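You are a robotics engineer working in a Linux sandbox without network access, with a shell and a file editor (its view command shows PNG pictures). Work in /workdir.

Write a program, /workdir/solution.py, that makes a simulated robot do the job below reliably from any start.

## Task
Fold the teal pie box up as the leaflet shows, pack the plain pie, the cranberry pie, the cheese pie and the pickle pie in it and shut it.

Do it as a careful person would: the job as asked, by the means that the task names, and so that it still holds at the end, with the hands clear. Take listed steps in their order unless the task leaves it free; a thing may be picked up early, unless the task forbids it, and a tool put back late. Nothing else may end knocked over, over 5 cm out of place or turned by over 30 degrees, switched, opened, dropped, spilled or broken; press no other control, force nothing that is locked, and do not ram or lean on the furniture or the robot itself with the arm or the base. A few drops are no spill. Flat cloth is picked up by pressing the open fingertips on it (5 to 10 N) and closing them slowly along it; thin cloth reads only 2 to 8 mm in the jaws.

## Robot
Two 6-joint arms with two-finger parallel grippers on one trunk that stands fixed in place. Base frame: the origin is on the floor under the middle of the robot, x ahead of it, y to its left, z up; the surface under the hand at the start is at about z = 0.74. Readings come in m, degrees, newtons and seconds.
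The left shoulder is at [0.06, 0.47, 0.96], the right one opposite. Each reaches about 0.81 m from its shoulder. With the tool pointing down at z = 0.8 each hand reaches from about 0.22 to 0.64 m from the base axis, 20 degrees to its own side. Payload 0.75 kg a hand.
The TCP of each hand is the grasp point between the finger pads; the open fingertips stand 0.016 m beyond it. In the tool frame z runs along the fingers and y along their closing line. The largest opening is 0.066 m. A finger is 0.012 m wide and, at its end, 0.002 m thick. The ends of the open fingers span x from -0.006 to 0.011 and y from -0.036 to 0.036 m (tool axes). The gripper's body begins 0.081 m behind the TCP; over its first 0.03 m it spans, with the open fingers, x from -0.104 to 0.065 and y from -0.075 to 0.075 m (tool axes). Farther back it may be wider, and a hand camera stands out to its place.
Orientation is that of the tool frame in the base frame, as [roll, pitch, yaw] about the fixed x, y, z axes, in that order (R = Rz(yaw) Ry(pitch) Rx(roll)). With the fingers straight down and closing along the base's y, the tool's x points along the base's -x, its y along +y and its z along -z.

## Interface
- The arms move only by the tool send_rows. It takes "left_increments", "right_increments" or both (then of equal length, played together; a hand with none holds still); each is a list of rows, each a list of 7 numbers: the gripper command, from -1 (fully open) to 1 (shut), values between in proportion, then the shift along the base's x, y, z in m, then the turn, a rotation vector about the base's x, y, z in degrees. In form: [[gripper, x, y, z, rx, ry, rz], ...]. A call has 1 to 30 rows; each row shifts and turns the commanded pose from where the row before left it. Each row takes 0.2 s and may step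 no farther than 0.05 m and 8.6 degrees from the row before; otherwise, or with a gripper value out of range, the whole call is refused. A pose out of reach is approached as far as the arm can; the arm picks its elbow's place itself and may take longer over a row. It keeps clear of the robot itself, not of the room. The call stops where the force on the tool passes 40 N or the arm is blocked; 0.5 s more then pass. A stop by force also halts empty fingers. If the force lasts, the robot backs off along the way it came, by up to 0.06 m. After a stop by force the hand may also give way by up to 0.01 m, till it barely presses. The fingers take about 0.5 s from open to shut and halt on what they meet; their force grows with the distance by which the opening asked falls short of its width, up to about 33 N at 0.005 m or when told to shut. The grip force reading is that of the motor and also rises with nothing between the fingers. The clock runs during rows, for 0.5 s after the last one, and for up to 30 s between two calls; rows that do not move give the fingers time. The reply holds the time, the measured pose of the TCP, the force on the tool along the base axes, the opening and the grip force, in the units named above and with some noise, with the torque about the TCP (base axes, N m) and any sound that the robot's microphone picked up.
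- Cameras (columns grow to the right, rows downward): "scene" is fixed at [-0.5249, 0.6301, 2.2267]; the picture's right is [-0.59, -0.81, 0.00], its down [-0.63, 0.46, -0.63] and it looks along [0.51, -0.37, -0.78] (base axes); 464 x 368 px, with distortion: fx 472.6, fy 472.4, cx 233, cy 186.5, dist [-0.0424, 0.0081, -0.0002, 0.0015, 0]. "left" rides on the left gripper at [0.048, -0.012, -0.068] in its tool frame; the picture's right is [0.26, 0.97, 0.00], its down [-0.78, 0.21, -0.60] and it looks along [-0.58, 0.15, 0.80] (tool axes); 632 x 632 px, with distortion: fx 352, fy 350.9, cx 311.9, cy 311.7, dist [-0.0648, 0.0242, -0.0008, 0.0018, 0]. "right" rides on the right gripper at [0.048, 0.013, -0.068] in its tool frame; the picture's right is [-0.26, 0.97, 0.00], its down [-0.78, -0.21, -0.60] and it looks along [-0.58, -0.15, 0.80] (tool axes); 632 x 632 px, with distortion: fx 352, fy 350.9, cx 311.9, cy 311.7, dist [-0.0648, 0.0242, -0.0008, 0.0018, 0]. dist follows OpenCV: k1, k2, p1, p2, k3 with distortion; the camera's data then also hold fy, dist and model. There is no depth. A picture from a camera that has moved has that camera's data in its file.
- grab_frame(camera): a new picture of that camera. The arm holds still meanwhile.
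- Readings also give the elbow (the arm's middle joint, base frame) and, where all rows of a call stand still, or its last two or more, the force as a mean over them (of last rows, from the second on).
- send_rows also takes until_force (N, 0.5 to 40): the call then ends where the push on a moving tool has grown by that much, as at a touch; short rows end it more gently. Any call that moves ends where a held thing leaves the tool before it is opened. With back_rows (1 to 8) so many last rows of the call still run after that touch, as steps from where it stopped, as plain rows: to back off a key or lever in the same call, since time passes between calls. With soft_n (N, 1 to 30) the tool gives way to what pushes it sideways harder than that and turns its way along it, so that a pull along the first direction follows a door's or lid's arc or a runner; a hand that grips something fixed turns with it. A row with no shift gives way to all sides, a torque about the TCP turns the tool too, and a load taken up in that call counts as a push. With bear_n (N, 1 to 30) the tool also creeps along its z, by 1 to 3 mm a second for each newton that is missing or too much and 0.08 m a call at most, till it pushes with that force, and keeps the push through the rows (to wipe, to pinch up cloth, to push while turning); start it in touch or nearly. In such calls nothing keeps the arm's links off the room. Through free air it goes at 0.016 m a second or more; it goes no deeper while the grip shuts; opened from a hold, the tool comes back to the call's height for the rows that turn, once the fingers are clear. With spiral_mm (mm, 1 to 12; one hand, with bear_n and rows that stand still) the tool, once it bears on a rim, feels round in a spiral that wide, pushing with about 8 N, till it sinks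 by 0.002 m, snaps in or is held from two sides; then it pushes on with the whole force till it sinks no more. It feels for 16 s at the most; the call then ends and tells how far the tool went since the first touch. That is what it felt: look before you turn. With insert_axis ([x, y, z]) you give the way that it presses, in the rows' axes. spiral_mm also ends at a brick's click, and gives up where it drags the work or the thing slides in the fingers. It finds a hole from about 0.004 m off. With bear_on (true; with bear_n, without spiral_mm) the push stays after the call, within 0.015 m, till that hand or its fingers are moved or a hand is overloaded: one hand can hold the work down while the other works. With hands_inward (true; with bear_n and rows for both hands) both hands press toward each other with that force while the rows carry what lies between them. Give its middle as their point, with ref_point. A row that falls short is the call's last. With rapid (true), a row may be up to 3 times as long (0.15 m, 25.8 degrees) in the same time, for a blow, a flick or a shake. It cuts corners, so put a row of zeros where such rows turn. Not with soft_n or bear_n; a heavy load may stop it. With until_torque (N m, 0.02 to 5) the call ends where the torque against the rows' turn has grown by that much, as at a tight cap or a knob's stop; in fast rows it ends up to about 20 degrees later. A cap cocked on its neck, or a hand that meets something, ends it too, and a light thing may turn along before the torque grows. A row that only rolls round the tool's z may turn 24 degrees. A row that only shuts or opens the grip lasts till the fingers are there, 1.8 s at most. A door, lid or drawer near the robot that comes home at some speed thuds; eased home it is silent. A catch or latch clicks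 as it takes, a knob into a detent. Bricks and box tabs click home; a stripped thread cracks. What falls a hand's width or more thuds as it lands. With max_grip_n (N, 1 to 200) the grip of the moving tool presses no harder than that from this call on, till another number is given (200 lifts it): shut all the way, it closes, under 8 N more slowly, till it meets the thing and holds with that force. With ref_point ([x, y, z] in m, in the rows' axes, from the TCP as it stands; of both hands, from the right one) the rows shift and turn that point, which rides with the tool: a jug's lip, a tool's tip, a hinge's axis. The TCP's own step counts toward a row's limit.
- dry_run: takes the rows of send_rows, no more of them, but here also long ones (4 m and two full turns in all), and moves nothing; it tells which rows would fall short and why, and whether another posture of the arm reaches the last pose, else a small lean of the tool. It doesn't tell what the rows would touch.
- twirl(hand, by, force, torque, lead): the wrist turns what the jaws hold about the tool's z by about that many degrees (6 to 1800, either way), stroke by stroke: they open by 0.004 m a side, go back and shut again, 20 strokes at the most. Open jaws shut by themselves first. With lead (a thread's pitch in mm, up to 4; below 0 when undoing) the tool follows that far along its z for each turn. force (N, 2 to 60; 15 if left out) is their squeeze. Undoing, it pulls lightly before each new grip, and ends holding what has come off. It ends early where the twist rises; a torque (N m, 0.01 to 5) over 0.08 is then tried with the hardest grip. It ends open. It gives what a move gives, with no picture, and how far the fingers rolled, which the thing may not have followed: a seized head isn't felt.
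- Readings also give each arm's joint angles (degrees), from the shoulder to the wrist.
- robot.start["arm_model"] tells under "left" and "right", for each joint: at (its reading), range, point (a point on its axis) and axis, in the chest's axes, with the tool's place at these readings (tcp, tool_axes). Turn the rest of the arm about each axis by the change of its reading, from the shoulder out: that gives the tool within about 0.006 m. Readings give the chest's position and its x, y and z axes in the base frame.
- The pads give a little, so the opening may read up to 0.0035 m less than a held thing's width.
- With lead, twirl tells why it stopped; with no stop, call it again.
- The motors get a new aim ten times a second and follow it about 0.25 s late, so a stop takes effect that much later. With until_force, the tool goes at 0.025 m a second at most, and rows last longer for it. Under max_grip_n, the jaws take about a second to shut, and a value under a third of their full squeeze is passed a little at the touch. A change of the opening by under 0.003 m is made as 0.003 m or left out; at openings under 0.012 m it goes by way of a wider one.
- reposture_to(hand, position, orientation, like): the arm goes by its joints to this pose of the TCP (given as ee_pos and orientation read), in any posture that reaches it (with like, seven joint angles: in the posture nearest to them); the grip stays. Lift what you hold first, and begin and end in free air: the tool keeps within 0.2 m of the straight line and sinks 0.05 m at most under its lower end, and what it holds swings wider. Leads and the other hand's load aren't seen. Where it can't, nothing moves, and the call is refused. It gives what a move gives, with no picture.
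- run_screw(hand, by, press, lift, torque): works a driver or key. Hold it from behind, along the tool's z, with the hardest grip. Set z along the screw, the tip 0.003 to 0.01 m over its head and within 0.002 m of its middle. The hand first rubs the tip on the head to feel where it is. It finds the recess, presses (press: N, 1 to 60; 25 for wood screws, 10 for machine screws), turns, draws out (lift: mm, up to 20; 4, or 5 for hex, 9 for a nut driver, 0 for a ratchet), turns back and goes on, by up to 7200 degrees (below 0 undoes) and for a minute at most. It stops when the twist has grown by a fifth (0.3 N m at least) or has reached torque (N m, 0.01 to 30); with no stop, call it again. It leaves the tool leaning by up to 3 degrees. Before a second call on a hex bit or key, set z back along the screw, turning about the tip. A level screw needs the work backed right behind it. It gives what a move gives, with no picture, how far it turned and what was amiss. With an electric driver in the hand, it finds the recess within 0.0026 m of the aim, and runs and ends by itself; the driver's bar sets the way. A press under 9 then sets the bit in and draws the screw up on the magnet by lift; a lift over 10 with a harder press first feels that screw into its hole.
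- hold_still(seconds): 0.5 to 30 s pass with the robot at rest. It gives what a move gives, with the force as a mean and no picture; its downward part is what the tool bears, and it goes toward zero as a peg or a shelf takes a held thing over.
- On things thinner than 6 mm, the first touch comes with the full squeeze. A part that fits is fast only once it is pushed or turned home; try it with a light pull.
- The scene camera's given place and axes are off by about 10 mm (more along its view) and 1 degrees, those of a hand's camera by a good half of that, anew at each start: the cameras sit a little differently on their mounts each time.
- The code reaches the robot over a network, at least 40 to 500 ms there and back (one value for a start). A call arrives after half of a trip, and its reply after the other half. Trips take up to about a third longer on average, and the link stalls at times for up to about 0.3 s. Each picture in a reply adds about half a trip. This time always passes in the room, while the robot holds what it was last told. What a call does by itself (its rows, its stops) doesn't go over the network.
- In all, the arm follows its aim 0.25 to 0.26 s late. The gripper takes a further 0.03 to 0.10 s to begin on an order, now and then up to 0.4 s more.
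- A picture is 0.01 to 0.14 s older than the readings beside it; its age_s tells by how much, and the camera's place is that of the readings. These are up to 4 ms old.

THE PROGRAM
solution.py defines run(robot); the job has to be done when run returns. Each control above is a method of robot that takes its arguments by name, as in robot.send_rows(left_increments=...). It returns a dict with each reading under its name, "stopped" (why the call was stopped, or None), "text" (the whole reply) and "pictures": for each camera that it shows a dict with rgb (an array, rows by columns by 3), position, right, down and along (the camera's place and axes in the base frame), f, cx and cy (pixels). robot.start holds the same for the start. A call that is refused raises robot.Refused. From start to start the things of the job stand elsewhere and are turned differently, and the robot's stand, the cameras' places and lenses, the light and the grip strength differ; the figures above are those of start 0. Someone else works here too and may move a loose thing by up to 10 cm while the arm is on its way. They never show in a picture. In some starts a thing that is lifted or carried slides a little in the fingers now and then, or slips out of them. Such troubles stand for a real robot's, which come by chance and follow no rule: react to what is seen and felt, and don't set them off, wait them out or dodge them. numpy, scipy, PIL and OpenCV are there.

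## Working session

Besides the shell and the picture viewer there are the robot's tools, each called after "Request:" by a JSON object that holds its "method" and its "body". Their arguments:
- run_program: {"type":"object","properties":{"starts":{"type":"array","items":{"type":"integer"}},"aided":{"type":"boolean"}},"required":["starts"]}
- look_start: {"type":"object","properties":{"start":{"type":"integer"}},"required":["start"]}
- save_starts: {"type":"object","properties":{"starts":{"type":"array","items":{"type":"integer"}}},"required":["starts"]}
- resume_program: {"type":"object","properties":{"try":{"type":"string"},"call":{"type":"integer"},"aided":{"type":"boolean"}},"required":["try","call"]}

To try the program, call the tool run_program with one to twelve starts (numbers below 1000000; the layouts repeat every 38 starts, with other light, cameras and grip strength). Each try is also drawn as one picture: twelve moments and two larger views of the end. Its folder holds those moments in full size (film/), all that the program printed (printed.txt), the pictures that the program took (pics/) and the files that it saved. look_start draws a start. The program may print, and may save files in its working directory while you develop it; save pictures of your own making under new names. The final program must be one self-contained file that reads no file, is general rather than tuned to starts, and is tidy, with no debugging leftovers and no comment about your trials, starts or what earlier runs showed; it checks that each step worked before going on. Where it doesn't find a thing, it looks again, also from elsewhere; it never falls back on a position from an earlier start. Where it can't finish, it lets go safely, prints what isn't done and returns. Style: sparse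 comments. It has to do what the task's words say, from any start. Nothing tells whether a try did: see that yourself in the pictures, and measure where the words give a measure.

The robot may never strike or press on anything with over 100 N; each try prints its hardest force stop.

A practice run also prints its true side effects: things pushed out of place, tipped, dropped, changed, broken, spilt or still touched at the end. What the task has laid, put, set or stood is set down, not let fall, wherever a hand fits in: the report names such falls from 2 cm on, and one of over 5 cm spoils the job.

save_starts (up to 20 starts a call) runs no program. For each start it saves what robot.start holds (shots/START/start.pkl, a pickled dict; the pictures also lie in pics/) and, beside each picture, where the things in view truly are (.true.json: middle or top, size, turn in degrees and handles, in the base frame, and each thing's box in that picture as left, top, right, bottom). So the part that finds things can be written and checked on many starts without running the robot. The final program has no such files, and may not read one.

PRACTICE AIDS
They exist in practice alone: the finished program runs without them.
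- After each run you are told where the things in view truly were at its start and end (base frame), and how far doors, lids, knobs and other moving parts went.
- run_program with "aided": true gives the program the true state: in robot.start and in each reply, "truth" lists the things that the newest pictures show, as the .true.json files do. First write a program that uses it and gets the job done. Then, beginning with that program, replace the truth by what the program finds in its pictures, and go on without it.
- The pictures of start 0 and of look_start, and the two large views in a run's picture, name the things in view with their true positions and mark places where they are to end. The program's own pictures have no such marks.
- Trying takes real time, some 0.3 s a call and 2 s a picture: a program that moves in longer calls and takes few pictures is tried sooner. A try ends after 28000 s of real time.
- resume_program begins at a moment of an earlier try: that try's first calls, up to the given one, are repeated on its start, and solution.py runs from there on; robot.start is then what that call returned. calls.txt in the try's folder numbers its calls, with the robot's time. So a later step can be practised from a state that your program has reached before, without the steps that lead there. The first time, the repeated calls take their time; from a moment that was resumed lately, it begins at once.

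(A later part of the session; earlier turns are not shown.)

```bash
cd /workdir && cat src/38_room.py src/50_survey.py src/55_watch.py
```

```text
# ---------------------------------------------------------------- keeping clear

def chains(hand, Q):
    """The frames of the joints and of the TCP for many sets of joint angles at once."""
    Q = np.atleast_2d(Q)
    T, frames = np.tile(pose(SHOULDER[hand]), (len(Q), 1, 1)), []
    for j, (link, axis) in enumerate(zip(LINKS, JOINT_AXES)):
        a, b = (0, 1) if axis[2] else (2, 0)
        step = np.tile(pose(link), (len(Q), 1, 1))
        step[:, a, a] = step[:, b, b] = cos(Q[:, j])
        step[:, b, a], step[:, a, b] = sin(Q[:, j]), -sin(Q[:, j])
        T = T @ step
        frames.append(T)
    return np.stack(frames + [T @ pose(Z * FLANGE_TO_TCP)], 1)


def inverses(hand, T):
    """Joint angles for many TCP poses at once."""
    w = T[..., :3, 3] - WRIST_TO_TCP * T[..., :3, 2] - SHOULDER[hand]
    bend = np.degrees(np.arccos(np.clip(((w * w).sum(-1) - UPPER_ARM ** 2 - FOREARM ** 2) / (2 * UPPER_ARM * FOREARM), -1, 1)))
    q1, q3 = atan(w[..., 1], w[..., 0]), bend + atan(59.55, 300)
    q2 = atan(np.hypot(w[..., 0], w[..., 1]), w[..., 2]) - atan(FOREARM * sin(bend), UPPER_ARM + FOREARM * cos(bend)) - atan(59.55, 300)
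    forearm = Rotation.from_euler("ZY", np.stack([q1, q2 + q3], -1).reshape(-1, 2), degrees=True).as_matrix()
    W = forearm.reshape(*q1.shape, 3, 3).swapaxes(-1, -2) @ T[..., :3, :3]
    return np.stack([q1, q2, q3, atan(W[..., 1, 2], W[..., 0, 2]), atan(np.hypot(W[..., 0, 2], W[..., 1, 2]), W[..., 2, 2]),
                     atan(W[..., 2, 1], -W[..., 2, 0])], -1)


def poses(p, R):
    T = np.zeros((*np.broadcast_shapes(p.shape[:-1], R.shape[:-2]), 4, 4))
    T[..., :3, :3], T[..., :3, 3], T[..., 3, 3] = R, p, 1
    return T


def ease(Q):
    """Degrees left before a joint limit, the stretched elbow or the straight wrist."""
    return np.minimum(Q - vec(-175, -104, 24, -150, 15, -170), vec(175, 70, 178, 150, 126, 170) - Q).min(-1)


def finger_hull(depths):
    return np.array([(x, y, TIP_Z - d) for d in depths for x in (-1.7 - 0.362 * d, 7.9 + 0.206 * d)
                     for y in (0, TIP_THICK + 0.425 * min(d, 63))])


HULL, FINE_HULL = finger_hull((0, 5, 11, 17, 24, 32, 41, 51, 63, 78)), finger_hull(np.arange(0, 60, 0.7))


def finger_points(opening, fingers=(-1, 1), hull=HULL):
    """Points on the fingers' edges, in the tool frame."""
    return np.vstack([(hull + Y * opening / 2) * [1, s, 1] for s in fingers])


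# frame, centre and radius of the balls that stand for the arm
BALLS = [(1, (0, 0, z), 42) for z in (0, 75, 150, 225, 300)] + [(2, (0, 0, z), 38) for z in (0, 55, 110, 165, 220, 260, 300)] + [
    (6, (0, 0, -165), 36), (6, (0, 0, -128), 38), (6, (-80, 0, -108), 26), (6, (-48, 0, -122), 24), (6, (44, 0, -98), 23),
    (6, (48, 0, -74), 12), (6, (-100, 0, -120), 17)] + [(6, (0, y, -101), 21) for y in (-57, -29, 0, 29, 57)] + [
    (6, (x, y, -86), 5) for x in (-14, 14) for y in (-73, 73)] + [
    (6, (x, y, -88), 5) for x in (-99, -65, 62) for y in (-18, 18)]
BALL_FRAME, BALL_CENTRE, BALL_RADIUS = (np.array(c) for c in zip(*BALLS))
ON_HAND, BULKY = BALL_FRAME == 6, np.flatnonzero(BALL_RADIUS > 20)[9:]
COARSE = np.r_[3:len(BALLS), len(BALLS) + np.flatnonzero(np.tile(np.isin(TIP_Z - HULL[:, 2], (0, 24, 51, 78)), 2))]


def body(hand, Q, opening):
    """Centres and radii of the balls and finger points for each set of true joint angles."""
    tips = finger_points(opening)
    F = chains(hand, Q)[:, np.r_[BALL_FRAME, [6] * len(tips)]]
    return np.einsum("nkij,kj->nki", F[..., :3, :3], np.vstack([BALL_CENTRE, tips])) + F[..., :3, 3], \
        np.r_[BALL_RADIUS, np.zeros(len(tips))]


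def block(T, low, high):
    """An obstacle: a box between two corners in the frame T."""
    low, high = vec(*low), vec(*high)
    return inv(T @ pose((low + high) / 2)), (high - low) / 2


def panel_blocks(carton, skip=()):
    return [block(T, (*outline.min(0), -CARD / 2), (*outline.max(0), CARD / 2))
            for (name, T), outline in zip(carton.frames().items(), OUTLINES) if name not in skip and name[:3] != "tab"] + \
        [pie_block(carton.at(*top)) for top in carton.cargo]


def pie_block(top):
    """An upright cylinder."""
    return pose(Z * PIE_HEIGHT / 2 - top), vec(PIE_RADIUS, PIE_HEIGHT / 2)


def gap_to_blocks(P, radius, blocks):
    gap = np.full(P.shape[:-1], np.inf)
    for T, half in blocks:
        p = np.abs(apply(T, P))
        d = (p if len(half) == 3 else np.stack([np.hypot(p[..., 0], p[..., 1]), p[..., 2]], -1)) - half
        gap = np.minimum(gap, np.linalg.norm(np.maximum(d, 0), axis=-1) + np.minimum(d.max(-1), 0))
    return gap - radius


def gap_between(P, radius, others, other_radius):
    d2 = (P * P).sum(-1)[..., None] + (others * others).sum(-1) - 2 * P @ others.T
    return (np.sqrt(np.maximum(d2, 0)) - other_radius).min(-1) - radius


PLATFORM = block(np.eye(4), (-400, -700, 0), (177, 700, 840))


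def gap_to_self(hand, Q, opening):
    """For each set of joint commands, the gap to the platform and the arm's own base, into which the robot will not go."""
    P, radius = body(hand, Q, opening)
    base = np.linalg.norm(P[:, 12:] - SHOULDER[hand], axis=-1) - radius[12:] - 105
    return np.minimum(gap_to_blocks(P[:, 2:], radius[2:], [PLATFORM]).min(1), base.min(1))
# ---------------------------------------------------------------- getting about

PARK = vec(0, -25, 108, 0, 80, 0)
ORIENTATIONS = np.array([aim(slant(heading, tilt), vec(cos(spin), sin(spin), 0)) for tilt in range(0, 57, 7)
                         for heading in np.linspace(0, 360, 1 + int(45 * sin(tilt)), endpoint=False)
                         for spin in range(0, 360, 12)])
SIGHT = unit(vec(-0.3, 0, 0.95))  # the middle of what a hand's camera sees past its fingers, in the tool frame


class Cell(Rig):
    """The arms and what they know of the room."""

    def __init__(self, robot):
        super().__init__(robot)
        self.random = np.random.default_rng(0)
        self.box, self.things, self.pies, self.table_edge = None, [], {}, 0.0

    @property
    def fixtures(self):
        return [PLATFORM] + self.things + [pie_block(top) for top in self.pies.values()]

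    def other(self, hand):
        return HANDS[hand == "left"]

    def clearance(self, hand, Q, opening=None, blocks=None, partner=None, table=True):
        """For each set of joint readings, the least gap to the room, the carton and the other arm."""
        arm, mate = self[hand], self[self.other(hand)]
        Q = np.atleast_2d(Q)
        opening = arm.grip if opening is None else opening
        P, radius = body(hand, Q + arm.error_at(Q[len(Q) // 2]), opening)
        blocks = self.fixtures + panel_blocks(self.box) if blocks is None else blocks
        q = mate.aimed if partner is None else partner
        others, other_radius = body(mate.hand, q + mate.error_at(q), mate.grip)
        gap = np.minimum(gap_to_blocks(P[:, 2:], radius[2:], blocks), P[:, 2:, 2] - radius[2:] - table * TABLE).min(1)
        return np.min([gap, gap_between(P, radius, others[0], other_radius).min(1) - 15, gap_to_self(hand, Q, opening)], 0)

    def route(self, hand, goal, margin=25.0):
        """Stations in joint space that lead to the goal in free air."""
        start = self[hand].aimed
        ends = self.clearance(hand, [start, goal])
        tcp = chains(hand, [start, goal])[:, 6, :3, 3]

        def free(a, b):
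            Q = np.linspace(a, b, int(np.abs(b - a).max() / 1.5) + 3)
            away = np.linalg.norm(chains(hand, Q)[:, 6, None, :3, 3] - tcp, axis=-1)
            need = np.minimum(margin, (ends - 2 + 0.15 * away).min(1))
            return all((self.clearance(hand, Q[k::3]) >= need[k::3]).all() for k in range(3))

        if free(start, goal):
            return [goal]
        arm = self[hand]
        trees = [[(start, [start])], [(goal, [goal])]]
        for attempt in range(400):
            grown, rest = trees[attempt % 2], trees[1 - attempt % 2]
            q, path = grown[self.random.integers(len(grown))]
            lift = self.random.normal([0, 0, 50], [20, 20, 30] if attempt < 40 else 50)
            if attempt < 12 or self.random.random() < 0.6:
                new = arm.joints_for(pose(lift) @ arm.pose_at(q) @ pose(-Z * self.random.uniform(0, 60)), q)
            else:
                new = q + (PARK - q) * self.random.random(6) * 0.6
            if joint_margin(new) < min(1, joint_margin(q)) or not free(q, new):
                continue
            grown.append((new, path + [new]))
            for q, tail in sorted(rest, key=lambda node: np.abs(node[0] - new).max())[:2]:
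                if free(new, q):
                    path = (path + [new] + tail[::-1])[::-1 if attempt % 2 else 1]
                    stations, i = [], 0
                    while i < len(path) - 1:
                        i = next((j for j in range(len(path) - 1, i + 1, -1) if free(path[i], path[j])), i + 1)
                        stations.append(path[i])
                    return stations
        raise Astray(f"no free way for the {hand} arm")

    def home_in(self, hand, within=2.5, **options):
        """In free air: closes what gap is left to the hand's goal."""
        arm = self[hand]
        goal = arm.aimed
        for _ in range(3):
            if np.linalg.norm(arm.lag) < within:
                break
            arm.recount()
            self.play({hand: self.swing(hand, [goal])}, **options)

    def go(self, hand, goal, grip=None, margin=25.0):
        self.play({hand: self.swing(hand, self.route(hand, goal, margin), grip)}, max_grip_n=FULL_FORCE)
        self.home_in(hand)

    def park(self, hand):
        self.go(hand, PARK)

    def vantages(self, hand, target, distance, cost, count=1, margin=35.0):
        """Joint angles from which the hand's camera sees a point, best first by cost(lines of sight) and by the way there."""
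        arm, mate, R = self[hand], self[self.other(hand)], ORIENTATIONS
        sights = R @ SIGHT
        eyes = target - sights * distance
        Q = inverses(hand, poses(eyes - R @ arm.mount[:3, 3], R)) - arm.errors[:6]
        costs = cost(sights) + (np.abs(Q - arm.aimed) * [1.3, 1.3, 1, 0.7, 0.8, 0.5]).max(1) / 100
        order = np.argsort(costs)
        order = order[(ease(Q) > 8)[order]]
        others, radius = body(mate.hand, mate.aimed, mate.grip)
        found = []
        for chunk in np.array_split(order, len(order) // 60 + 1)[:25]:
            if len(chunk) == 0 or len(found) >= count:
                break
            line = eyes[chunk, None] + sights[chunk, None] * np.linspace(0, distance - 40, 8)[:, None]
            free = (self.clearance(hand, Q[chunk], MAX_OPEN) > margin) & (gap_between(line, 0, others[0], radius).min(1) > 15)
            for i in chunk[free]:
                if all(sights[i] @ sights[j] < 0.95 for j in found):
                    found.append(i)
        return list(Q[found[:count]])

    def look_at(self, hand, target, distance, sight=-Z):
        """A picture of a point, seen as nearly along a line of sight as the arm can; None if it cannot."""
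        for q in self.vantages(hand, target, distance, lambda sights: 12 * (1 - sights @ unit(sight))):
            self.go(hand, q, MAX_OPEN)
            return self.look(hand)
        return None

    def viewpoints(self, hand, count):
        """Joint angles from which the hand's camera sees the blank, chosen to tell the most about the arm's errors."""
        arm, options = self[hand], []
        outward = atan(*(self.box.T[:3, 3] - SHOULDER[hand])[1::-1])
        for _ in range(4000):
            spin = self.random.uniform(-180, 180)
            R = aim(slant(outward + self.random.normal(0, 70), self.random.uniform(0, 55)), vec(cos(spin), sin(spin), 0))
            sight = R @ SIGHT
            target = self.box.at(self.random.uniform(-50, 50), self.random.uniform(-90, 130), 0)
            T = pose(target - sight * self.random.uniform(190, 330) - R @ arm.mount[:3, 3], R)
            q = inverse(hand, T)
            if sight[2] < -0.6 and joint_margin(q) > 8 and abs(q[5]) < 140 and abs(q[3]) < 80 and q[4] > 20:
                options.append(q)
            if len(options) >= 150:
                break
        options = np.array(options).reshape(-1, 6)
        options = list(options[self.clearance(hand, options, partner=PARK) > 55])
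        effects = []
        for q in options:
            J = np.radians(jacobian(hand, q)) / vec(1, 1, 1, 0.004, 0.004, 0.004)[:, None]
            effects.append(np.c_[J, J[:, 1:5] * gravity_torque(hand, q)])
        cov, chosen = np.diag(ARM_SD ** 2), []
        for _ in range(count):
            gains = [cov @ E.T @ np.linalg.solve(E @ cov @ E.T + np.eye(6), E @ cov) for E in effects]
            weights = sum(E[:3].T @ E[:3] for E in effects)
            best = int(np.argmax([np.trace(G @ weights) * all(q is not p for p in chosen) for G, q in zip(gains, options)]))
            cov = cov - gains[best]
            chosen.append(options[best])
        tour = [arm.aimed]
        while chosen:
            tour.append(chosen.pop(int(np.argmin([np.abs(q - tour[-1]).max() for q in chosen]))))
        return tour[1:]

    def calibrate(self):
        """Finds the blank and, from pictures of it, the errors of both arms. False if it was not made out well enough."""
        first = {name: self.look(name) for name in ("scene", *HANDS)}
        guess = blank_guesses(sum(table_map(v) for v in first.values()), np.arange(-180, 180, 4.0), 1)[0]
        self.box = Carton(*guess[1:])
        self.things = [block(np.eye(4), (500, -700, 0), (900, 700, 1000))]
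        sightings, mounts = [], {}
        for hand in HANDS:
            views = [first[hand]]
            for q in self.viewpoints(hand, 6):
                self.go(hand, q, MAX_OPEN, margin=45)
                views.append(self.look(hand))
                seen = sight_blank(views[-1], self.box.yaw + np.arange(-12, 13, 4.0))
                if seen:
                    relative, _, info = seen
                    sightings.append((hand, self[hand].joints, relative, info["cov"][-6:, -6:]))
            mounts[hand] = fit_mount(hand, views)
            self.go(hand, PARK, margin=45)
        if any(sum(s[0] == hand for s in sightings) < 4 for hand in HANDS):
            return False
        arms, self.box, misses = solve_arms(sightings, mounts, self.box)
        for hand, (errors, mount) in arms.items():
            self[hand].errors, self[hand].mount = errors, mounted(hand, mount)
        return (misses > 12).sum() <= 1

    def seek_leaflet(self, views):
        """The leaflet's stand as obstacles; a wall behind the blank if it is not made out."""
        for hand in HANDS:
            target = self.box.T[:3, 3] + vec(250, 0, 120)
            views += filter(None, [self.look_at(hand, target, 420, vec(1, -SHOULDER[hand][1] / 2000, -0.9))])
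            self.park(hand)
            foot = find_leaflet(views)
            if foot is not None:
                return leaflet_blocks(foot)
        return leaflet_blocks(pose((self.box.outline()[:, 0].max() + 10, self.box.T[1, 3], TABLE)))

    def seek_pies(self, kinds, spots):
        """Looks round the spots until it has found the pies of the given kinds. False if it does not."""
        others = [top for kind, top in self.pies.items() if kind not in kinds] + [self.box.at(*top) for top in self.box.cargo]
        for spot in spots:
            hand = min(HANDS, key=lambda h: np.linalg.norm(SHOULDER[h] - spot) + 150 * (h == "left"))
            self.park(self.other(hand))
            for distance in (350, 280):
                view = self.look_at(hand, spot, distance)
                found = [f for f in find_pies(view, spot) if all(np.linalg.norm(f[0] - top) > 25 for top in others)] if view else []
                if not found:
                    break
                spot = np.mean([top for top, _ in found], 0)
            if len(found) >= len(kinds):
                pairs = linear_sum_assignment([[unlike[PIES.index(kind)] for _, unlike in found] for kind in kinds])
                self.pies |= {kinds[i]: found[j][0] for i, j in zip(*pairs)}
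                return True
        return False

    def survey(self):
        if not (self.calibrate() or self.calibrate()):
            raise Trouble("the blank was not found")
        scene = self.look("scene")
        scene.T = fit_carton([scene], self.box, (12.0, 1.2), (0.01, 0.01), reaches=(16, 10, 6, 4, 3, 3))[1][0]
        self.table_edge = min(near_edge(scene), self.box.outline()[:, 0].min())
        self.things = self.seek_leaflet([scene])
        if not self.seek_pies(PIES, [vec(x, y, PIE_TOP) for y in (-260, -420, -100, 450, 150) for x in (400, 280, 520)]):
            raise Trouble("the pies were not found")
        self.things.append(tray_block(np.array(list(self.pies.values()))))
# ---------------------------------------------------------------- keeping an eye on the carton

class Watcher(Cell):
    """Follows the carton's place and shape with the hands' cameras."""

    def __init__(self, robot):
        super().__init__(robot)
        self.wary, self.fixed = True, set()

    def carton_view(self, view):
        for top in [*self.pies.values(), *(self.box.at(*top) for top in self.box.cargo if self.box.angles["lid"] < 60)]:
            view.hide(top + PIE_RIMS, 4)
        return view

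    def observe(self, hand, view=None):
        """Corrects the carton's place from where the hand stands."""
        slack = {name: 2.5 for name, angle in self.box.angles.items() if abs(angle) > 1 and name not in self.fixed}
        box, _, info = fit_carton([self.carton_view(view or self.look(hand))], self.box, (1.0, 0.2), (8.0, 4.0), slack, WIDE_SEARCH)
        if info["hits"] > 25 and info["share"] > 0.4:
            self.box = box
        elif info["free"] > 50 and self.wary:
            raise Astray("the carton is not where it was")

    def insight(self, hand, q, doubts):
        """How much a picture from the joint angles q would tell about each doubtful crease and about the carton's place."""
        arm, view = self[hand], copy.copy(self.last_views[hand])
        view.T, view.hidden = arm.pose_at(q) @ arm.mount, np.zeros_like(view.hidden)
        for finger in (-1, 1):
            view.hide(apply(arm.pose_at(q), finger_points(MAX_OPEN, (finger,))), 5)
        self[self.other(hand)].cover(view, False)
        frames = self.box.frames()
        P, u, n, owner, free = visible_edges(self.carton_view(view), view.T, np.array(list(frames.values())))
        told, weight = [], np.where(free, 1.0, 0.15)
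        for crease in doubts:
            turn = frames[crease] @ about(vec(*PANELS[crease][1], 0), PANELS[crease][2]) @ inv(frames[crease])
            shift = ((view.project(apply(turn, P)) - u) * n).sum(1).clip(-1, 1)
            told.append((weight * shift ** 2)[owner == NAMES.index(crease)].sum())
        return np.array(told + [weight[~MOVED_BY[owner][:, [CREASES.index(c) for c in doubts]].any(1)].sum() / 10])

    def inspect(self, hand, doubts, least=1):
        """Measures the carton from good viewpoints; doubts gives the range in which to seek the angle of each crease."""
        doubts = {crease: span for crease, span in doubts.items() if crease not in self.fixed}
        target = np.mean([self.box.point(name, *OUTLINES[NAMES.index(name)].mean(0)) for name in (*doubts, "floor")], 0)
        distance = 300 if {"lid", "flap"} & set(doubts) or not doubts else 240
        options = [(q, self.insight(hand, q, doubts))
                   for q in self.vantages(hand, target, distance, lambda sights: 3 * (sights[:, 2] + 0.8) ** 2, 12)]
        views, told, box, info = [], 0.5, self.box, {"share": 0}
        while options and len(views) < 3:
            q, gain = options.pop(int(np.argmax([np.log(told + gain).mean() - np.abs(q - self[hand].aimed).max() / 250
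                                                 for q, gain in options])))
            self.go(hand, q, MAX_OPEN)
            views.append(self.carton_view(self.look(hand)))
            told = told + gain
            box, info = measure(views, self.box, doubts)
            if info["share"] < 0.5:
                box, info = max((box, info), measure(views, search_carton(views, self.box), doubts), key=lambda fit: fit[1]["hits"])
            if len(views) >= least and info["share"] > 0.6 and \
                    all(info["crease_hits"][c] >= 8 and info["angle_sd"][c] < 2 for c in doubts):
                break
        if info["share"] < 0.45:
            raise Astray("the carton was not made out")
        self.box = box
```

```bash
cd /workdir && cat src/60_stroke.py
```

```text
# ---------------------------------------------------------------- planning strokes

# The tool's pose, its opening, the force it gives, the carton's shape and the way in which the pushed panel goes.
Stop = namedtuple("Stop", "T opening push box way", defaults=[Z])
Plan = namedtuple("Plan", "cost hand finger stops hold")  # stops(box) gives the stroke; hold is the other hand's pose on the box
Course = namedtuple("Course", "hand stops joints told cost")
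HOLDS = np.array([rot(Z * spin) @ rot(Y * tilt) @ aim(-Z, X) for spin in range(0, 360, 15) for tilt in range(-36, 37, 9)])
HOLD_FORCE, HOLD_READING, DRAG_FORCE, ARMS_APART = 22.0, 31.0, 12.0, 20.0


def standing(R, opening, finger, p):
    """The tool's pose with the lowest corner of a finger (or, for 0, the point between the two) at p."""
    points = finger_points(opening, (finger,) if finger else (-1, 1)) @ R.T
    t = R @ (fingertip(opening, finger) - X * TIP_WIDTH / 2 * np.clip(5 * R[2, 0], -1, 1))
    return pose(p - vec(t[0], t[1], points[:, 2].min()), R)


def touching(box, name, u, v, R, opening, finger, gap=0.0):
    """The tool's pose with a fingertip over the point (u, v) of a panel, so that the finger just meets its outer face."""
    F = box.frames()[name]
    T = pose(apply(F, vec(u, v, 0)) - R @ fingertip(opening, finger), R)
    P = apply(inv(F) @ T, finger_points(opening, (finger,) if finger else (-1, 1), FINE_HULL))
    lines = EDGE_LINES[NAMES.index(name)]
    over = (P[:, :2] @ lines[:, :2].T + lines[:, 2] < 0.3).all(1)
    return pose(-F[:3, 2] * (P[over, 2].max(initial=0) + CARD / 2 + gap)) @ T


def shifted(T, d):
    return pose(d) @ T


def grasp_at(p, along, flip):
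    """The tool's pose in the flat blank, closing across the card with its fingertips at p; finger flip is on the inner face."""
    return pose(p, np.stack([np.cross(flip * Z, along), flip * Z, along], 1)) @ pose(-fingertip(0))


def backed(stop, distance):
    return stop._replace(T=stop.T @ pose(-Z * distance))


def on_the_way(box, target):
    count = 4 + int(np.linalg.norm(rotvec(target @ inv(box.T))) / 12)
    return [box.moved(blend(box.T, target, t)) for t in np.linspace(0, 1, count)]


def drag_stops(box, target, hold):
    """The open fingertips, pressed on the flat blank, drag it to a place."""
    way, force = on_the_way(box, target), DRAG_FORCE * (0.3 * unit((target - box.T)[:3, 3]) - Z)

    def stop(shape, height, push=NO_FORCE):
        return Stop(shifted(shape.T @ hold, Z * height), MAX_OPEN, push, shape)

    return [stop(box, 45), stop(box, 0), stop(box, 0, -Z * DRAG_FORCE)] + [stop(shape, 0, force) for shape in way] + \
        [stop(way[-1], height) for height in (0, 12, 45)]


def side_grasps(stops, s, places, *more):
    """Strokes (cost, finger, stops) in which the fingers take a standing side from above."""
    def stroke(v, lean, flip):
        grasp = grasp_at(vec(s * 107, v, 0), rot(Z * lean) @ X * -s, flip)

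        def stop(shape, opening, height=0.0, push=NO_FORCE):
            return Stop(shifted(shape.frames()["side" + SIGN[s]] @ grasp, Z * height), opening, push, shape)

        def whole(box):
            held = stops(stop, box, s, *more)
            return [stop(box, 26, 45), stop(box, 26), stop(box, 0), *held, stop(held[-1].box, 26), stop(held[-1].box, 26, 45)]

        return whole

    return [(abs(v - places[0]) / 150 + (lean / 70) ** 2, 0, stroke(v, lean, flip)) for v in places for lean in range(-48, 49, 12) for flip in (-1, 1)]


def shove_stops(stop, box, _, target):
    """The carton is set down in another pose."""
    way = on_the_way(box, target)
    return [stop(shape, 0, 3) for shape in way] + [stop(way[-1], 0)]


def tip_stops(stop, box, s):
    """The carton is tipped up on its other side, then set down and borne on."""
    down = box.bent({"side" + SIGN[s]: 92})
    return [stop(box.moved(box.T @ about(-s * 100 * X, -s * 10 * Y)), 0), stop(down, 0), stop(down, 0, push=-10 * Z), stop(down, 0)]


def counter(push):
    """What the holding hand gives while the other one pushes."""
    return -Z * HOLD_FORCE - 0.5 * push * [1, 1, 0]


def arms_gap(hand, Q, mate, others):
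    """The least gap between two arms that go through lists of joint angles in step."""
    (P, radius), (O, _) = body(hand, Q, MAX_OPEN), body(mate, others, MAX_OPEN)
    return (np.linalg.norm(P[:, COARSE, None] - O[:, None, COARSE], axis=-1) - radius[COARSE, None] - radius[COARSE]).min()


class Planner(Watcher):
    """Chooses how the hands stand for a stroke, and plays it."""

    def __init__(self, robot):
        super().__init__(robot)
        self.holding, self.in_vain, self.last_way = {}, [], None

    def reachable(self, hand, points, cost, opening=0.0, finger=0, orientations=ORIENTATIONS):
        """(cost, orientation) for those tool orientations with which a fingertip gets to all the points."""
        R = orientations[np.isfinite(cost)]
        T = poses(np.array(points)[:, None] - R @ fingertip(opening, finger), R)
        room = ease(inverses(hand, T) - self[hand].errors[:6]).min(0)
        bulk = np.einsum("...ij,kj->...ki", T[..., :3, :3], BALL_CENTRE[ON_HAND]) + T[..., None, :3, 3]
        free = gap_to_blocks(bulk, BALL_RADIUS[ON_HAND], self.fixtures).min((0, 2)) > 5
        cost = cost[np.isfinite(cost)] + 6 / np.maximum(room, 1)
        return [(k, r) for k, r, ok in zip(cost, R, free & (room > 2)) if ok]

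    def joints_along(self, hand, stops):
        Q = inverses(hand, np.array([s.T for s in stops]))
        smooth = np.abs(np.diff(Q, axis=0)).max(initial=0) < 90
        return Q if smooth and ease(Q - self[hand].error_at(Q[len(Q) // 2])).min() > 2 else None

    def room_along(self, hand, Q, stops, touched):
        """The least gap, beyond what is needed, between the arm and all that it is not to touch on its way."""
        least, n = np.inf, len(BALLS) - 2
        for q, stop in zip(Q, stops):
            P, radius = body(hand, q, stop.opening)
            P, radius = P[0, 2:], radius[2:]
            least = min(least, gap_to_blocks(P, radius, self.fixtures).min() - 7, (P[:n, 2] - radius[:n]).min() - TABLE - 6,
                        gap_to_blocks(P[:n], radius[:n], panel_blocks(stop.box)).min() - 5,
                        gap_to_blocks(P[n:], 0, panel_blocks(stop.box, touched)).min() - 3,
                        P[P[:, 2] < TABLE + 1.5, 0].min(initial=np.inf) - self.table_edge)
            if least < 0:
                break
        return least

    def hold_options(self, hand, spots, target=None):
        """Ways to press the carton on the table with both open fingertips, best first, as (cost, pose in the box frame)."""
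        options = []
        for k, spot in spots:
            points = [self.box.at(*spot, CARD), self.box.at(*spot, 50)] + ([] if target is None else [apply(target, vec(*spot, CARD))])
            options += [(c, inv(self.box.T) @ standing(R, MAX_OPEN, 0, points[0]))
                        for c, R in self.reachable(hand, points, k + 0.3 * (1 + HOLDS[:, 2, 2]), MAX_OPEN, 0, HOLDS)]
        options.sort(key=lambda o: o[0])
        now = self.holding.get(hand)
        if now is not None:
            options[:0] = [(k / 2, now) for k, spot in spots if np.linalg.norm(apply(now, fingertip(0))[:2] - spot) < 8][:1]
        return options

    def course(self, hand, stops, touched, finger=0):
        """The true joint angles and the commands along a stroke, with a cost for how tight it is; None if it does not fit."""
        Q = self.joints_along(hand, stops)
        room = -1 if Q is None else self.room_along(hand, Q, stops, touched)
        if room < 0:
            return None
        told = self[hand].commands(Q, [s.push for s in stops], finger)
        if gap_to_self(hand, told, max(s.opening for s in stops)).min() < 7 or ease(told).min() < 0:
            return None
        twist = max(abs(np.cross(s.T[:3, 3] - SHOULDER[hand], s.push)[2]) for s in stops) / 1000 / STIFFNESS[0] / MOST_STRAIN
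        return Course(hand, stops, Q, told, 2 / (room + 2) + 4 / max(ease(Q).min(), 2) + 3 * max(twist - 0.85, 0))

    def fitting(self, hand, options, touched, tries):
        """Of the strokes (cost, finger, stops), best first, those that fit and differ from each other, each with its course."""
        tried = []
        for cost, finger, make in sorted(options, key=lambda o: o[0])[:8 * tries]:
            if len(tried) >= tries:
                return
            stops = make(self.box)
            T = stops[len(stops) // 2].T
            if all(np.abs((T - other)[:3] / [0.2, 0.2, 0.2, 20]).max() >= 1 for other in tried):
                course = self.course(hand, stops, touched, finger)
                if course:
                    tried.append(T)
                    again = sum((hand, finger) == way[:2] and np.linalg.norm(rotvec(stops[0].T @ way[2])) < 20 for way in self.in_vain)
                    yield Plan(cost + course.cost + 0.7 * again, hand, finger, make, None), course

    def holder_for(self, course, holds):
        """The first of the holds (costs, poses, joints, bodies) that keeps clear of the working arm and of the raised panels."""
        mate, stops = self[self.other(course.hand)], course.stops
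        P, radius = body(course.hand, course.joints, MAX_OPEN)
        few = np.linspace(0, len(P) - 1, 4).astype(int)
        raised = list({T.round(1).tobytes(): (T, half) for s in stops for T, half in panel_blocks(s.box, s.box.lying())}.values())
        costs, poses_, joints, bodies = holds
        index = np.flatnonzero(gap_between(bodies[:, BULKY], radius[BULKY], P[few][:, BULKY].reshape(-1, 3),
                                           np.tile(radius[BULKY], 4)).min(1) > ARMS_APART)
        for chunk in np.array_split(index, len(index) // 25 + 1):
            chunk = chunk[gap_between(bodies[chunk][:, COARSE], radius[COARSE], P[:, COARSE].reshape(-1, 3),
                                      np.tile(radius[COARSE], len(P))).min(1, initial=np.inf) > ARMS_APART]
            for i in chunk[gap_to_blocks(bodies[chunk], radius, raised).min(1, initial=np.inf) > 8][:4]:
                told = mate.commands(joints[[i] * len(stops[::2])], [counter(s.push) for s in stops[::2]])
                if gap_to_self(mate.hand, told, MAX_OPEN).min() > 7 and ease(told).min() > 0 and \
                        arms_gap(course.hand, course.told[::2], mate.hand, told) > 2:
                    return costs[i], poses_[i]
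        return np.inf, None

    def holds(self, hand, spots):
        """The ways to hold the carton that keep clear of the room, as arrays of costs, poses, joints and bodies."""
        found, n = self.hold_options(hand, spots), len(BALLS)
        costs, poses_ = np.array([k for k, _ in found]), [T for _, T in found]
        joints = inverses(hand, self.box.T @ np.array(poses_).reshape(-1, 4, 4)) if found else np.zeros((0, 6))
        bodies, radius = body(hand, joints, MAX_OPEN)
        fits = np.flatnonzero((gap_to_blocks(bodies[:, 2:], radius[2:], self.fixtures).min(1) > 8) &
                              ((bodies[:, :n, 2] - radius[:n]).min(1) > TABLE + 8))
        return costs[fits], [poses_[i] for i in fits], joints[fits], bodies[fits]

    def choose(self, hand, options, touched, spots=None, tries=14, beat=np.inf):
        """The best of the strokes (cost, finger, stops) that fits, with a place for the other hand to hold the carton."""
        holds, best = None, None
        for plan, course in self.fitting(hand, [o for o in options if o[0] < beat], touched, tries):
            if plan.cost - course.cost >= beat + 0.7 * len(self.in_vain):
                break
            if spots and plan.cost < beat:
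                holds = holds or self.holds(self.other(hand), spots)
                extra, hold = self.holder_for(course, holds)
                plan = plan._replace(cost=plan.cost + extra, hold=hold)
            if plan.cost < beat:
                best, beat = plan, plan.cost
        return best

    def apart(self, one, other):
        """Whether the arms keep clear of each other wherever in their strokes they are."""
        P, Q = (inverses(plan.hand, np.array([stop.T for stop in plan.stops(self.box)[::2]])) for plan in (one, other))
        return arms_gap(one.hand, np.repeat(P, len(Q), 0), other.hand, np.tile(Q, (len(P), 1))) > ARMS_APART

    def best_of(self, groups):
        """The best plan over groups of (hand, options, touched, spots); None if there is none."""
        best = None
        for group in sorted((g for g in groups if g[1]), key=lambda g: min(o[0] for o in g[1])):
            best = self.choose(*group, beat=best.cost if best else np.inf) or best
        return best

    def let_go(self, hand):
        if self.holding.pop(hand, None) is not None:
            self.move(hand, [self[hand].T, shifted(self[hand].T, Z * 12), shifted(self[hand].T, Z * 45)], step=8)

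    def arrange(self, goals):
        """Brings one or both hands to (pose, opening) through free air, getting the other arm out of the way if need be."""
        joints = {h: self[h].joints_for(T) for h, (T, _) in goals.items()}
        order = list(goals)
        if len(order) == 2 and self.clearance(order[0], joints[order[0]], blocks=[])[0] < 25:
            order.reverse()
        for hand in order:
            mate = self.other(hand)
            if mate not in self.holding and self.clearance(hand, joints[hand], blocks=[], table=False)[0] < 4:
                self.park(mate)
            self.go(hand, joints[hand], goals[hand][1], margin=20)

    def press_down(self, hand, hold):
        T = self.box.T @ hold
        self[hand].finger = 0
        self.move(hand, [shifted(T, Z * 8), T, (T, -Z * HOLD_FORCE)], step=6)
        self[hand].brace(HOLD_READING)
        self.holding[hand] = hold

    def take_up(self, plan):
        """Sets the holding hand down and brings the working hand to the start of its stroke."""
        hand, mate, first = plan.hand, self.other(plan.hand), plan.stops(self.box)[0]
        self.let_go(hand)
        if plan.hold is None or plan.hold is not self.holding.get(mate):
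            self.let_go(mate)
        if plan.hold is not None and mate not in self.holding:
            self.arrange({mate: (shifted(self.box.T @ plan.hold, Z * 45), MAX_OPEN), hand: (first.T, first.opening)})
            self.observe(mate)
            self.press_down(mate, plan.hold)
        else:
            self.arrange({hand: (first.T, first.opening)})
        self[hand].finger, self.last_way = plan.finger, (hand, plan.finger, inv(first.T))

    def begin(self, plan):
        """Gets ready for a stroke, looks where the carton is and returns the stops."""
        self.take_up(plan)
        self.observe(plan.hand)
        return plan.stops(self.box)

    def stroke(self, hand, stops, step=5.0, turn=3.0, **options):
        """Plays the stops, while a holding hand pushes back."""
        track, start = [], None
        for stop in stops:
            track += self.track(hand, [(stop.T, stop.push)], stop.opening, step, turn, start)
            start = track[-1]
        tracks, mate = {hand: track}, self[self.other(hand)]
        if mate.hand in self.holding:
            tracks[mate.hand] = [(mate.aimed, mate.grip, counter(push)) for _, _, push in track]
        self.play(tracks, **options)
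        if mate.hand in self.holding and np.linalg.norm(mate.lag) > 14:
            raise Astray("the holding hand slipped")

    def duet(self, stops, step=5.0, turn=3.0):
        """Plays equally long lists of stops on both hands in step."""
        tracks = {hand: [] for hand in stops}
        for both in zip(*stops.values()):
            parts = [self.track(hand, [(stop.T, stop.push)], stop.opening, step, turn, track[-1] if track else None)
                     for (hand, track), stop in zip(tracks.items(), both)]
            count = max(map(len, parts))
            for track, part in zip(tracks.values(), parts):
                track += [part[(k * len(part)) // count] for k in range(count)]
        self.play(tracks)

    def drive(self, hand, stops, step=4.0, follow=False):
        """Pushes through the stops, aiming farther or less far as the finger lags or leads. False if it slipped off."""
        arm, extra, deeper = self[hand], 0.0, 0.0
        for stop in stops:
            across = unit(stop.push - (stop.push @ stop.way) * stop.way) * follow
            self.stroke(hand, [stop._replace(T=shifted(stop.T, extra * stop.way + deeper * across))], step=step)
            lag = arm.lag - extra * stop.way
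            if lag @ stop.way < -22 or np.linalg.norm(lag) > 26:
                return False
            give = arm.give(stop.way)
            extra = np.clip(extra + 0.7 * lag @ stop.way, -give * max(stop.push @ stop.way, 0), min(7 * give + 4, 24))
            deeper = np.clip(deeper - 0.8 * lag @ across, -4, 10)
        return True

    def pause(self, seconds):
        for part in np.diff(np.r_[np.arange(0, seconds, 30), seconds]):
            self.take(self.robot.hold_still(seconds=max(float(part), 0.5)))

    def back_off(self, hand):
        """Lets go of whatever the hand holds or touches and draws back along the fingers."""
        arm = self[hand]
        if hand in self.holding:
            self.let_go(hand)
        elif self.clearance(hand, arm.joints, arm.opening)[0] < 12:
            opening = min(arm.opening + 18, MAX_OPEN) if arm.opening > arm.grip + 1 else arm.grip
            self.stroke(hand, [Stop(arm.T, opening, NO_FORCE, None)] * 3 + [Stop(arm.T @ pose(-Z * 50), opening, NO_FORCE, None)])

    def play_plan(self, plan, peak=0, seconds=0):
        """Plays a stroke, waiting for the fingers where they open or shut, and holds the stop with the index peak."""
        stops = self.begin(plan)
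        for part in (stops[:peak + 1], stops[peak + 1:]):
            batch = []
            for stop in part:
                if abs(stop.opening - (batch[-1].opening if batch else self[plan.hand].grip)) > 18:
                    self.stroke(plan.hand, batch + [stop] * 3, step=6, turn=4)
                    batch = []
                else:
                    batch.append(stop)
            if batch:
                self.stroke(plan.hand, batch, step=6, turn=4)
            self.pause(seconds)
            seconds = 0
        self.box = stops[-1].box
        return plan.hand

    def upright_sides(self):
        return [s for s in SIGN if self.box.angles["side" + SIGN[s]] > 70]

    def leeway(self, box):
        """How far a carton lies within bounds: on the table, off the other things and, where it stands up, off the platform."""
        P = box.outline()
        return min(gap_to_blocks(P, 0, self.things + [pie_block(top) for top in self.pies.values()]).min() - 20,
                   P[P[:, 2] > TABLE + 20, 0].min(initial=np.inf) - 190, P[:, 0].min() - 60, box.T[0, 3] - self.table_edge - 50)

    def places(self, spots):
        """Poses to which the carton can be brought, those nearest to one of the spots (x, y, yaw) first."""
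        here, scale = vec(*self.box.T[:2, 3], self.box.yaw), vec(35, 60, 13)
        if cos(here[2]) < 0:
            spots = [(x, -y, 180 - yaw) for x, y, yaw in spots]
        yaws = np.arange(-32, 33, 8.0) + 180 * (cos(here[2]) < 0) if self.upright_sides() else here[2:]
        grid = lattice(np.arange(280, 501, 15.0), np.arange(-200, 261, 20.0), yaws)

        def apart(a, b):
            return np.linalg.norm(np.c_[(a - b)[:, :2], wrap((a - b)[:, 2])] / scale, axis=1)

        tried, least = here[None], min(self.leeway(self.box), 0)
        for place in grid[np.argsort(np.min([apart(grid, spot) for spot in spots], 0) + 0.1 * apart(grid, here))]:
            box = self.box.moved(Carton(*place).T)
            if apart(tried, place).min() > 0.75 and self.leeway(box) >= 0 and \
                    all(self.leeway(shape) >= least - 8 for shape in on_the_way(self.box, box.T)[1:-1]):
                tried = np.vstack([tried, place])
                yield box

    def plan_slide(self, target):
        """A plan to bring the carton to a pose: by a side if one is up, else by dragging it."""
        if self.upright_sides():
            return self.best_of([(hand, side_grasps(shove_stops, s, (30, 0, -30, 55), target), ["side" + SIGN[s]], None, 9)
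                                 for s in self.upright_sides() for hand in HANDS])
        spots = [(abs(x) / 150 + abs(y - 45) / 150, vec(x, y)) for x in (-30, 0, 30) for y in (45, 0, 80, -45)]
        return self.best_of([(hand, [(k, 0, lambda box, hold=hold: drag_stops(box, target, hold)) for k, hold in self.hold_options(hand, spots, target)],
                              self.box.lying(), None, 8) for hand in HANDS])

    def slide_box(self, target):
        """Brings the carton to a pose. False if neither hand can."""
        plan = self.plan_slide(target)
        if plan:
            for hand in HANDS:
                self.let_go(hand)
            self.park(self.other(plan.hand))
            self.inspect(self.play_plan(plan), {})
        return plan is not None

    def situate(self, planner, spots, good):
        """A plan for a stroke. Where the best one costs more than good, the carton is first brought to a better place."""
        plan = planner()
        for slack in (0.35, 0.8, np.inf):
            if plan and plan.cost < good + slack:
                return plan
            here, better, bar = self.box, [], plan.cost - 0.35 if plan else np.inf
            for count, self.box in enumerate(list(islice(self.places(spots), 30))):
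                trial = planner()
                if trial and trial.cost < bar:
                    better, bar = [self.box.T] + better, trial.cost
                if min(bar, plan.cost if plan else np.inf) < good + 0.08 * count:
                    break
            self.box = here
            if not any(map(self.slide_box, better)):
                break
            plan = planner()
        if plan is None:
            raise Astray("no way to reach the carton")
        return plan
```

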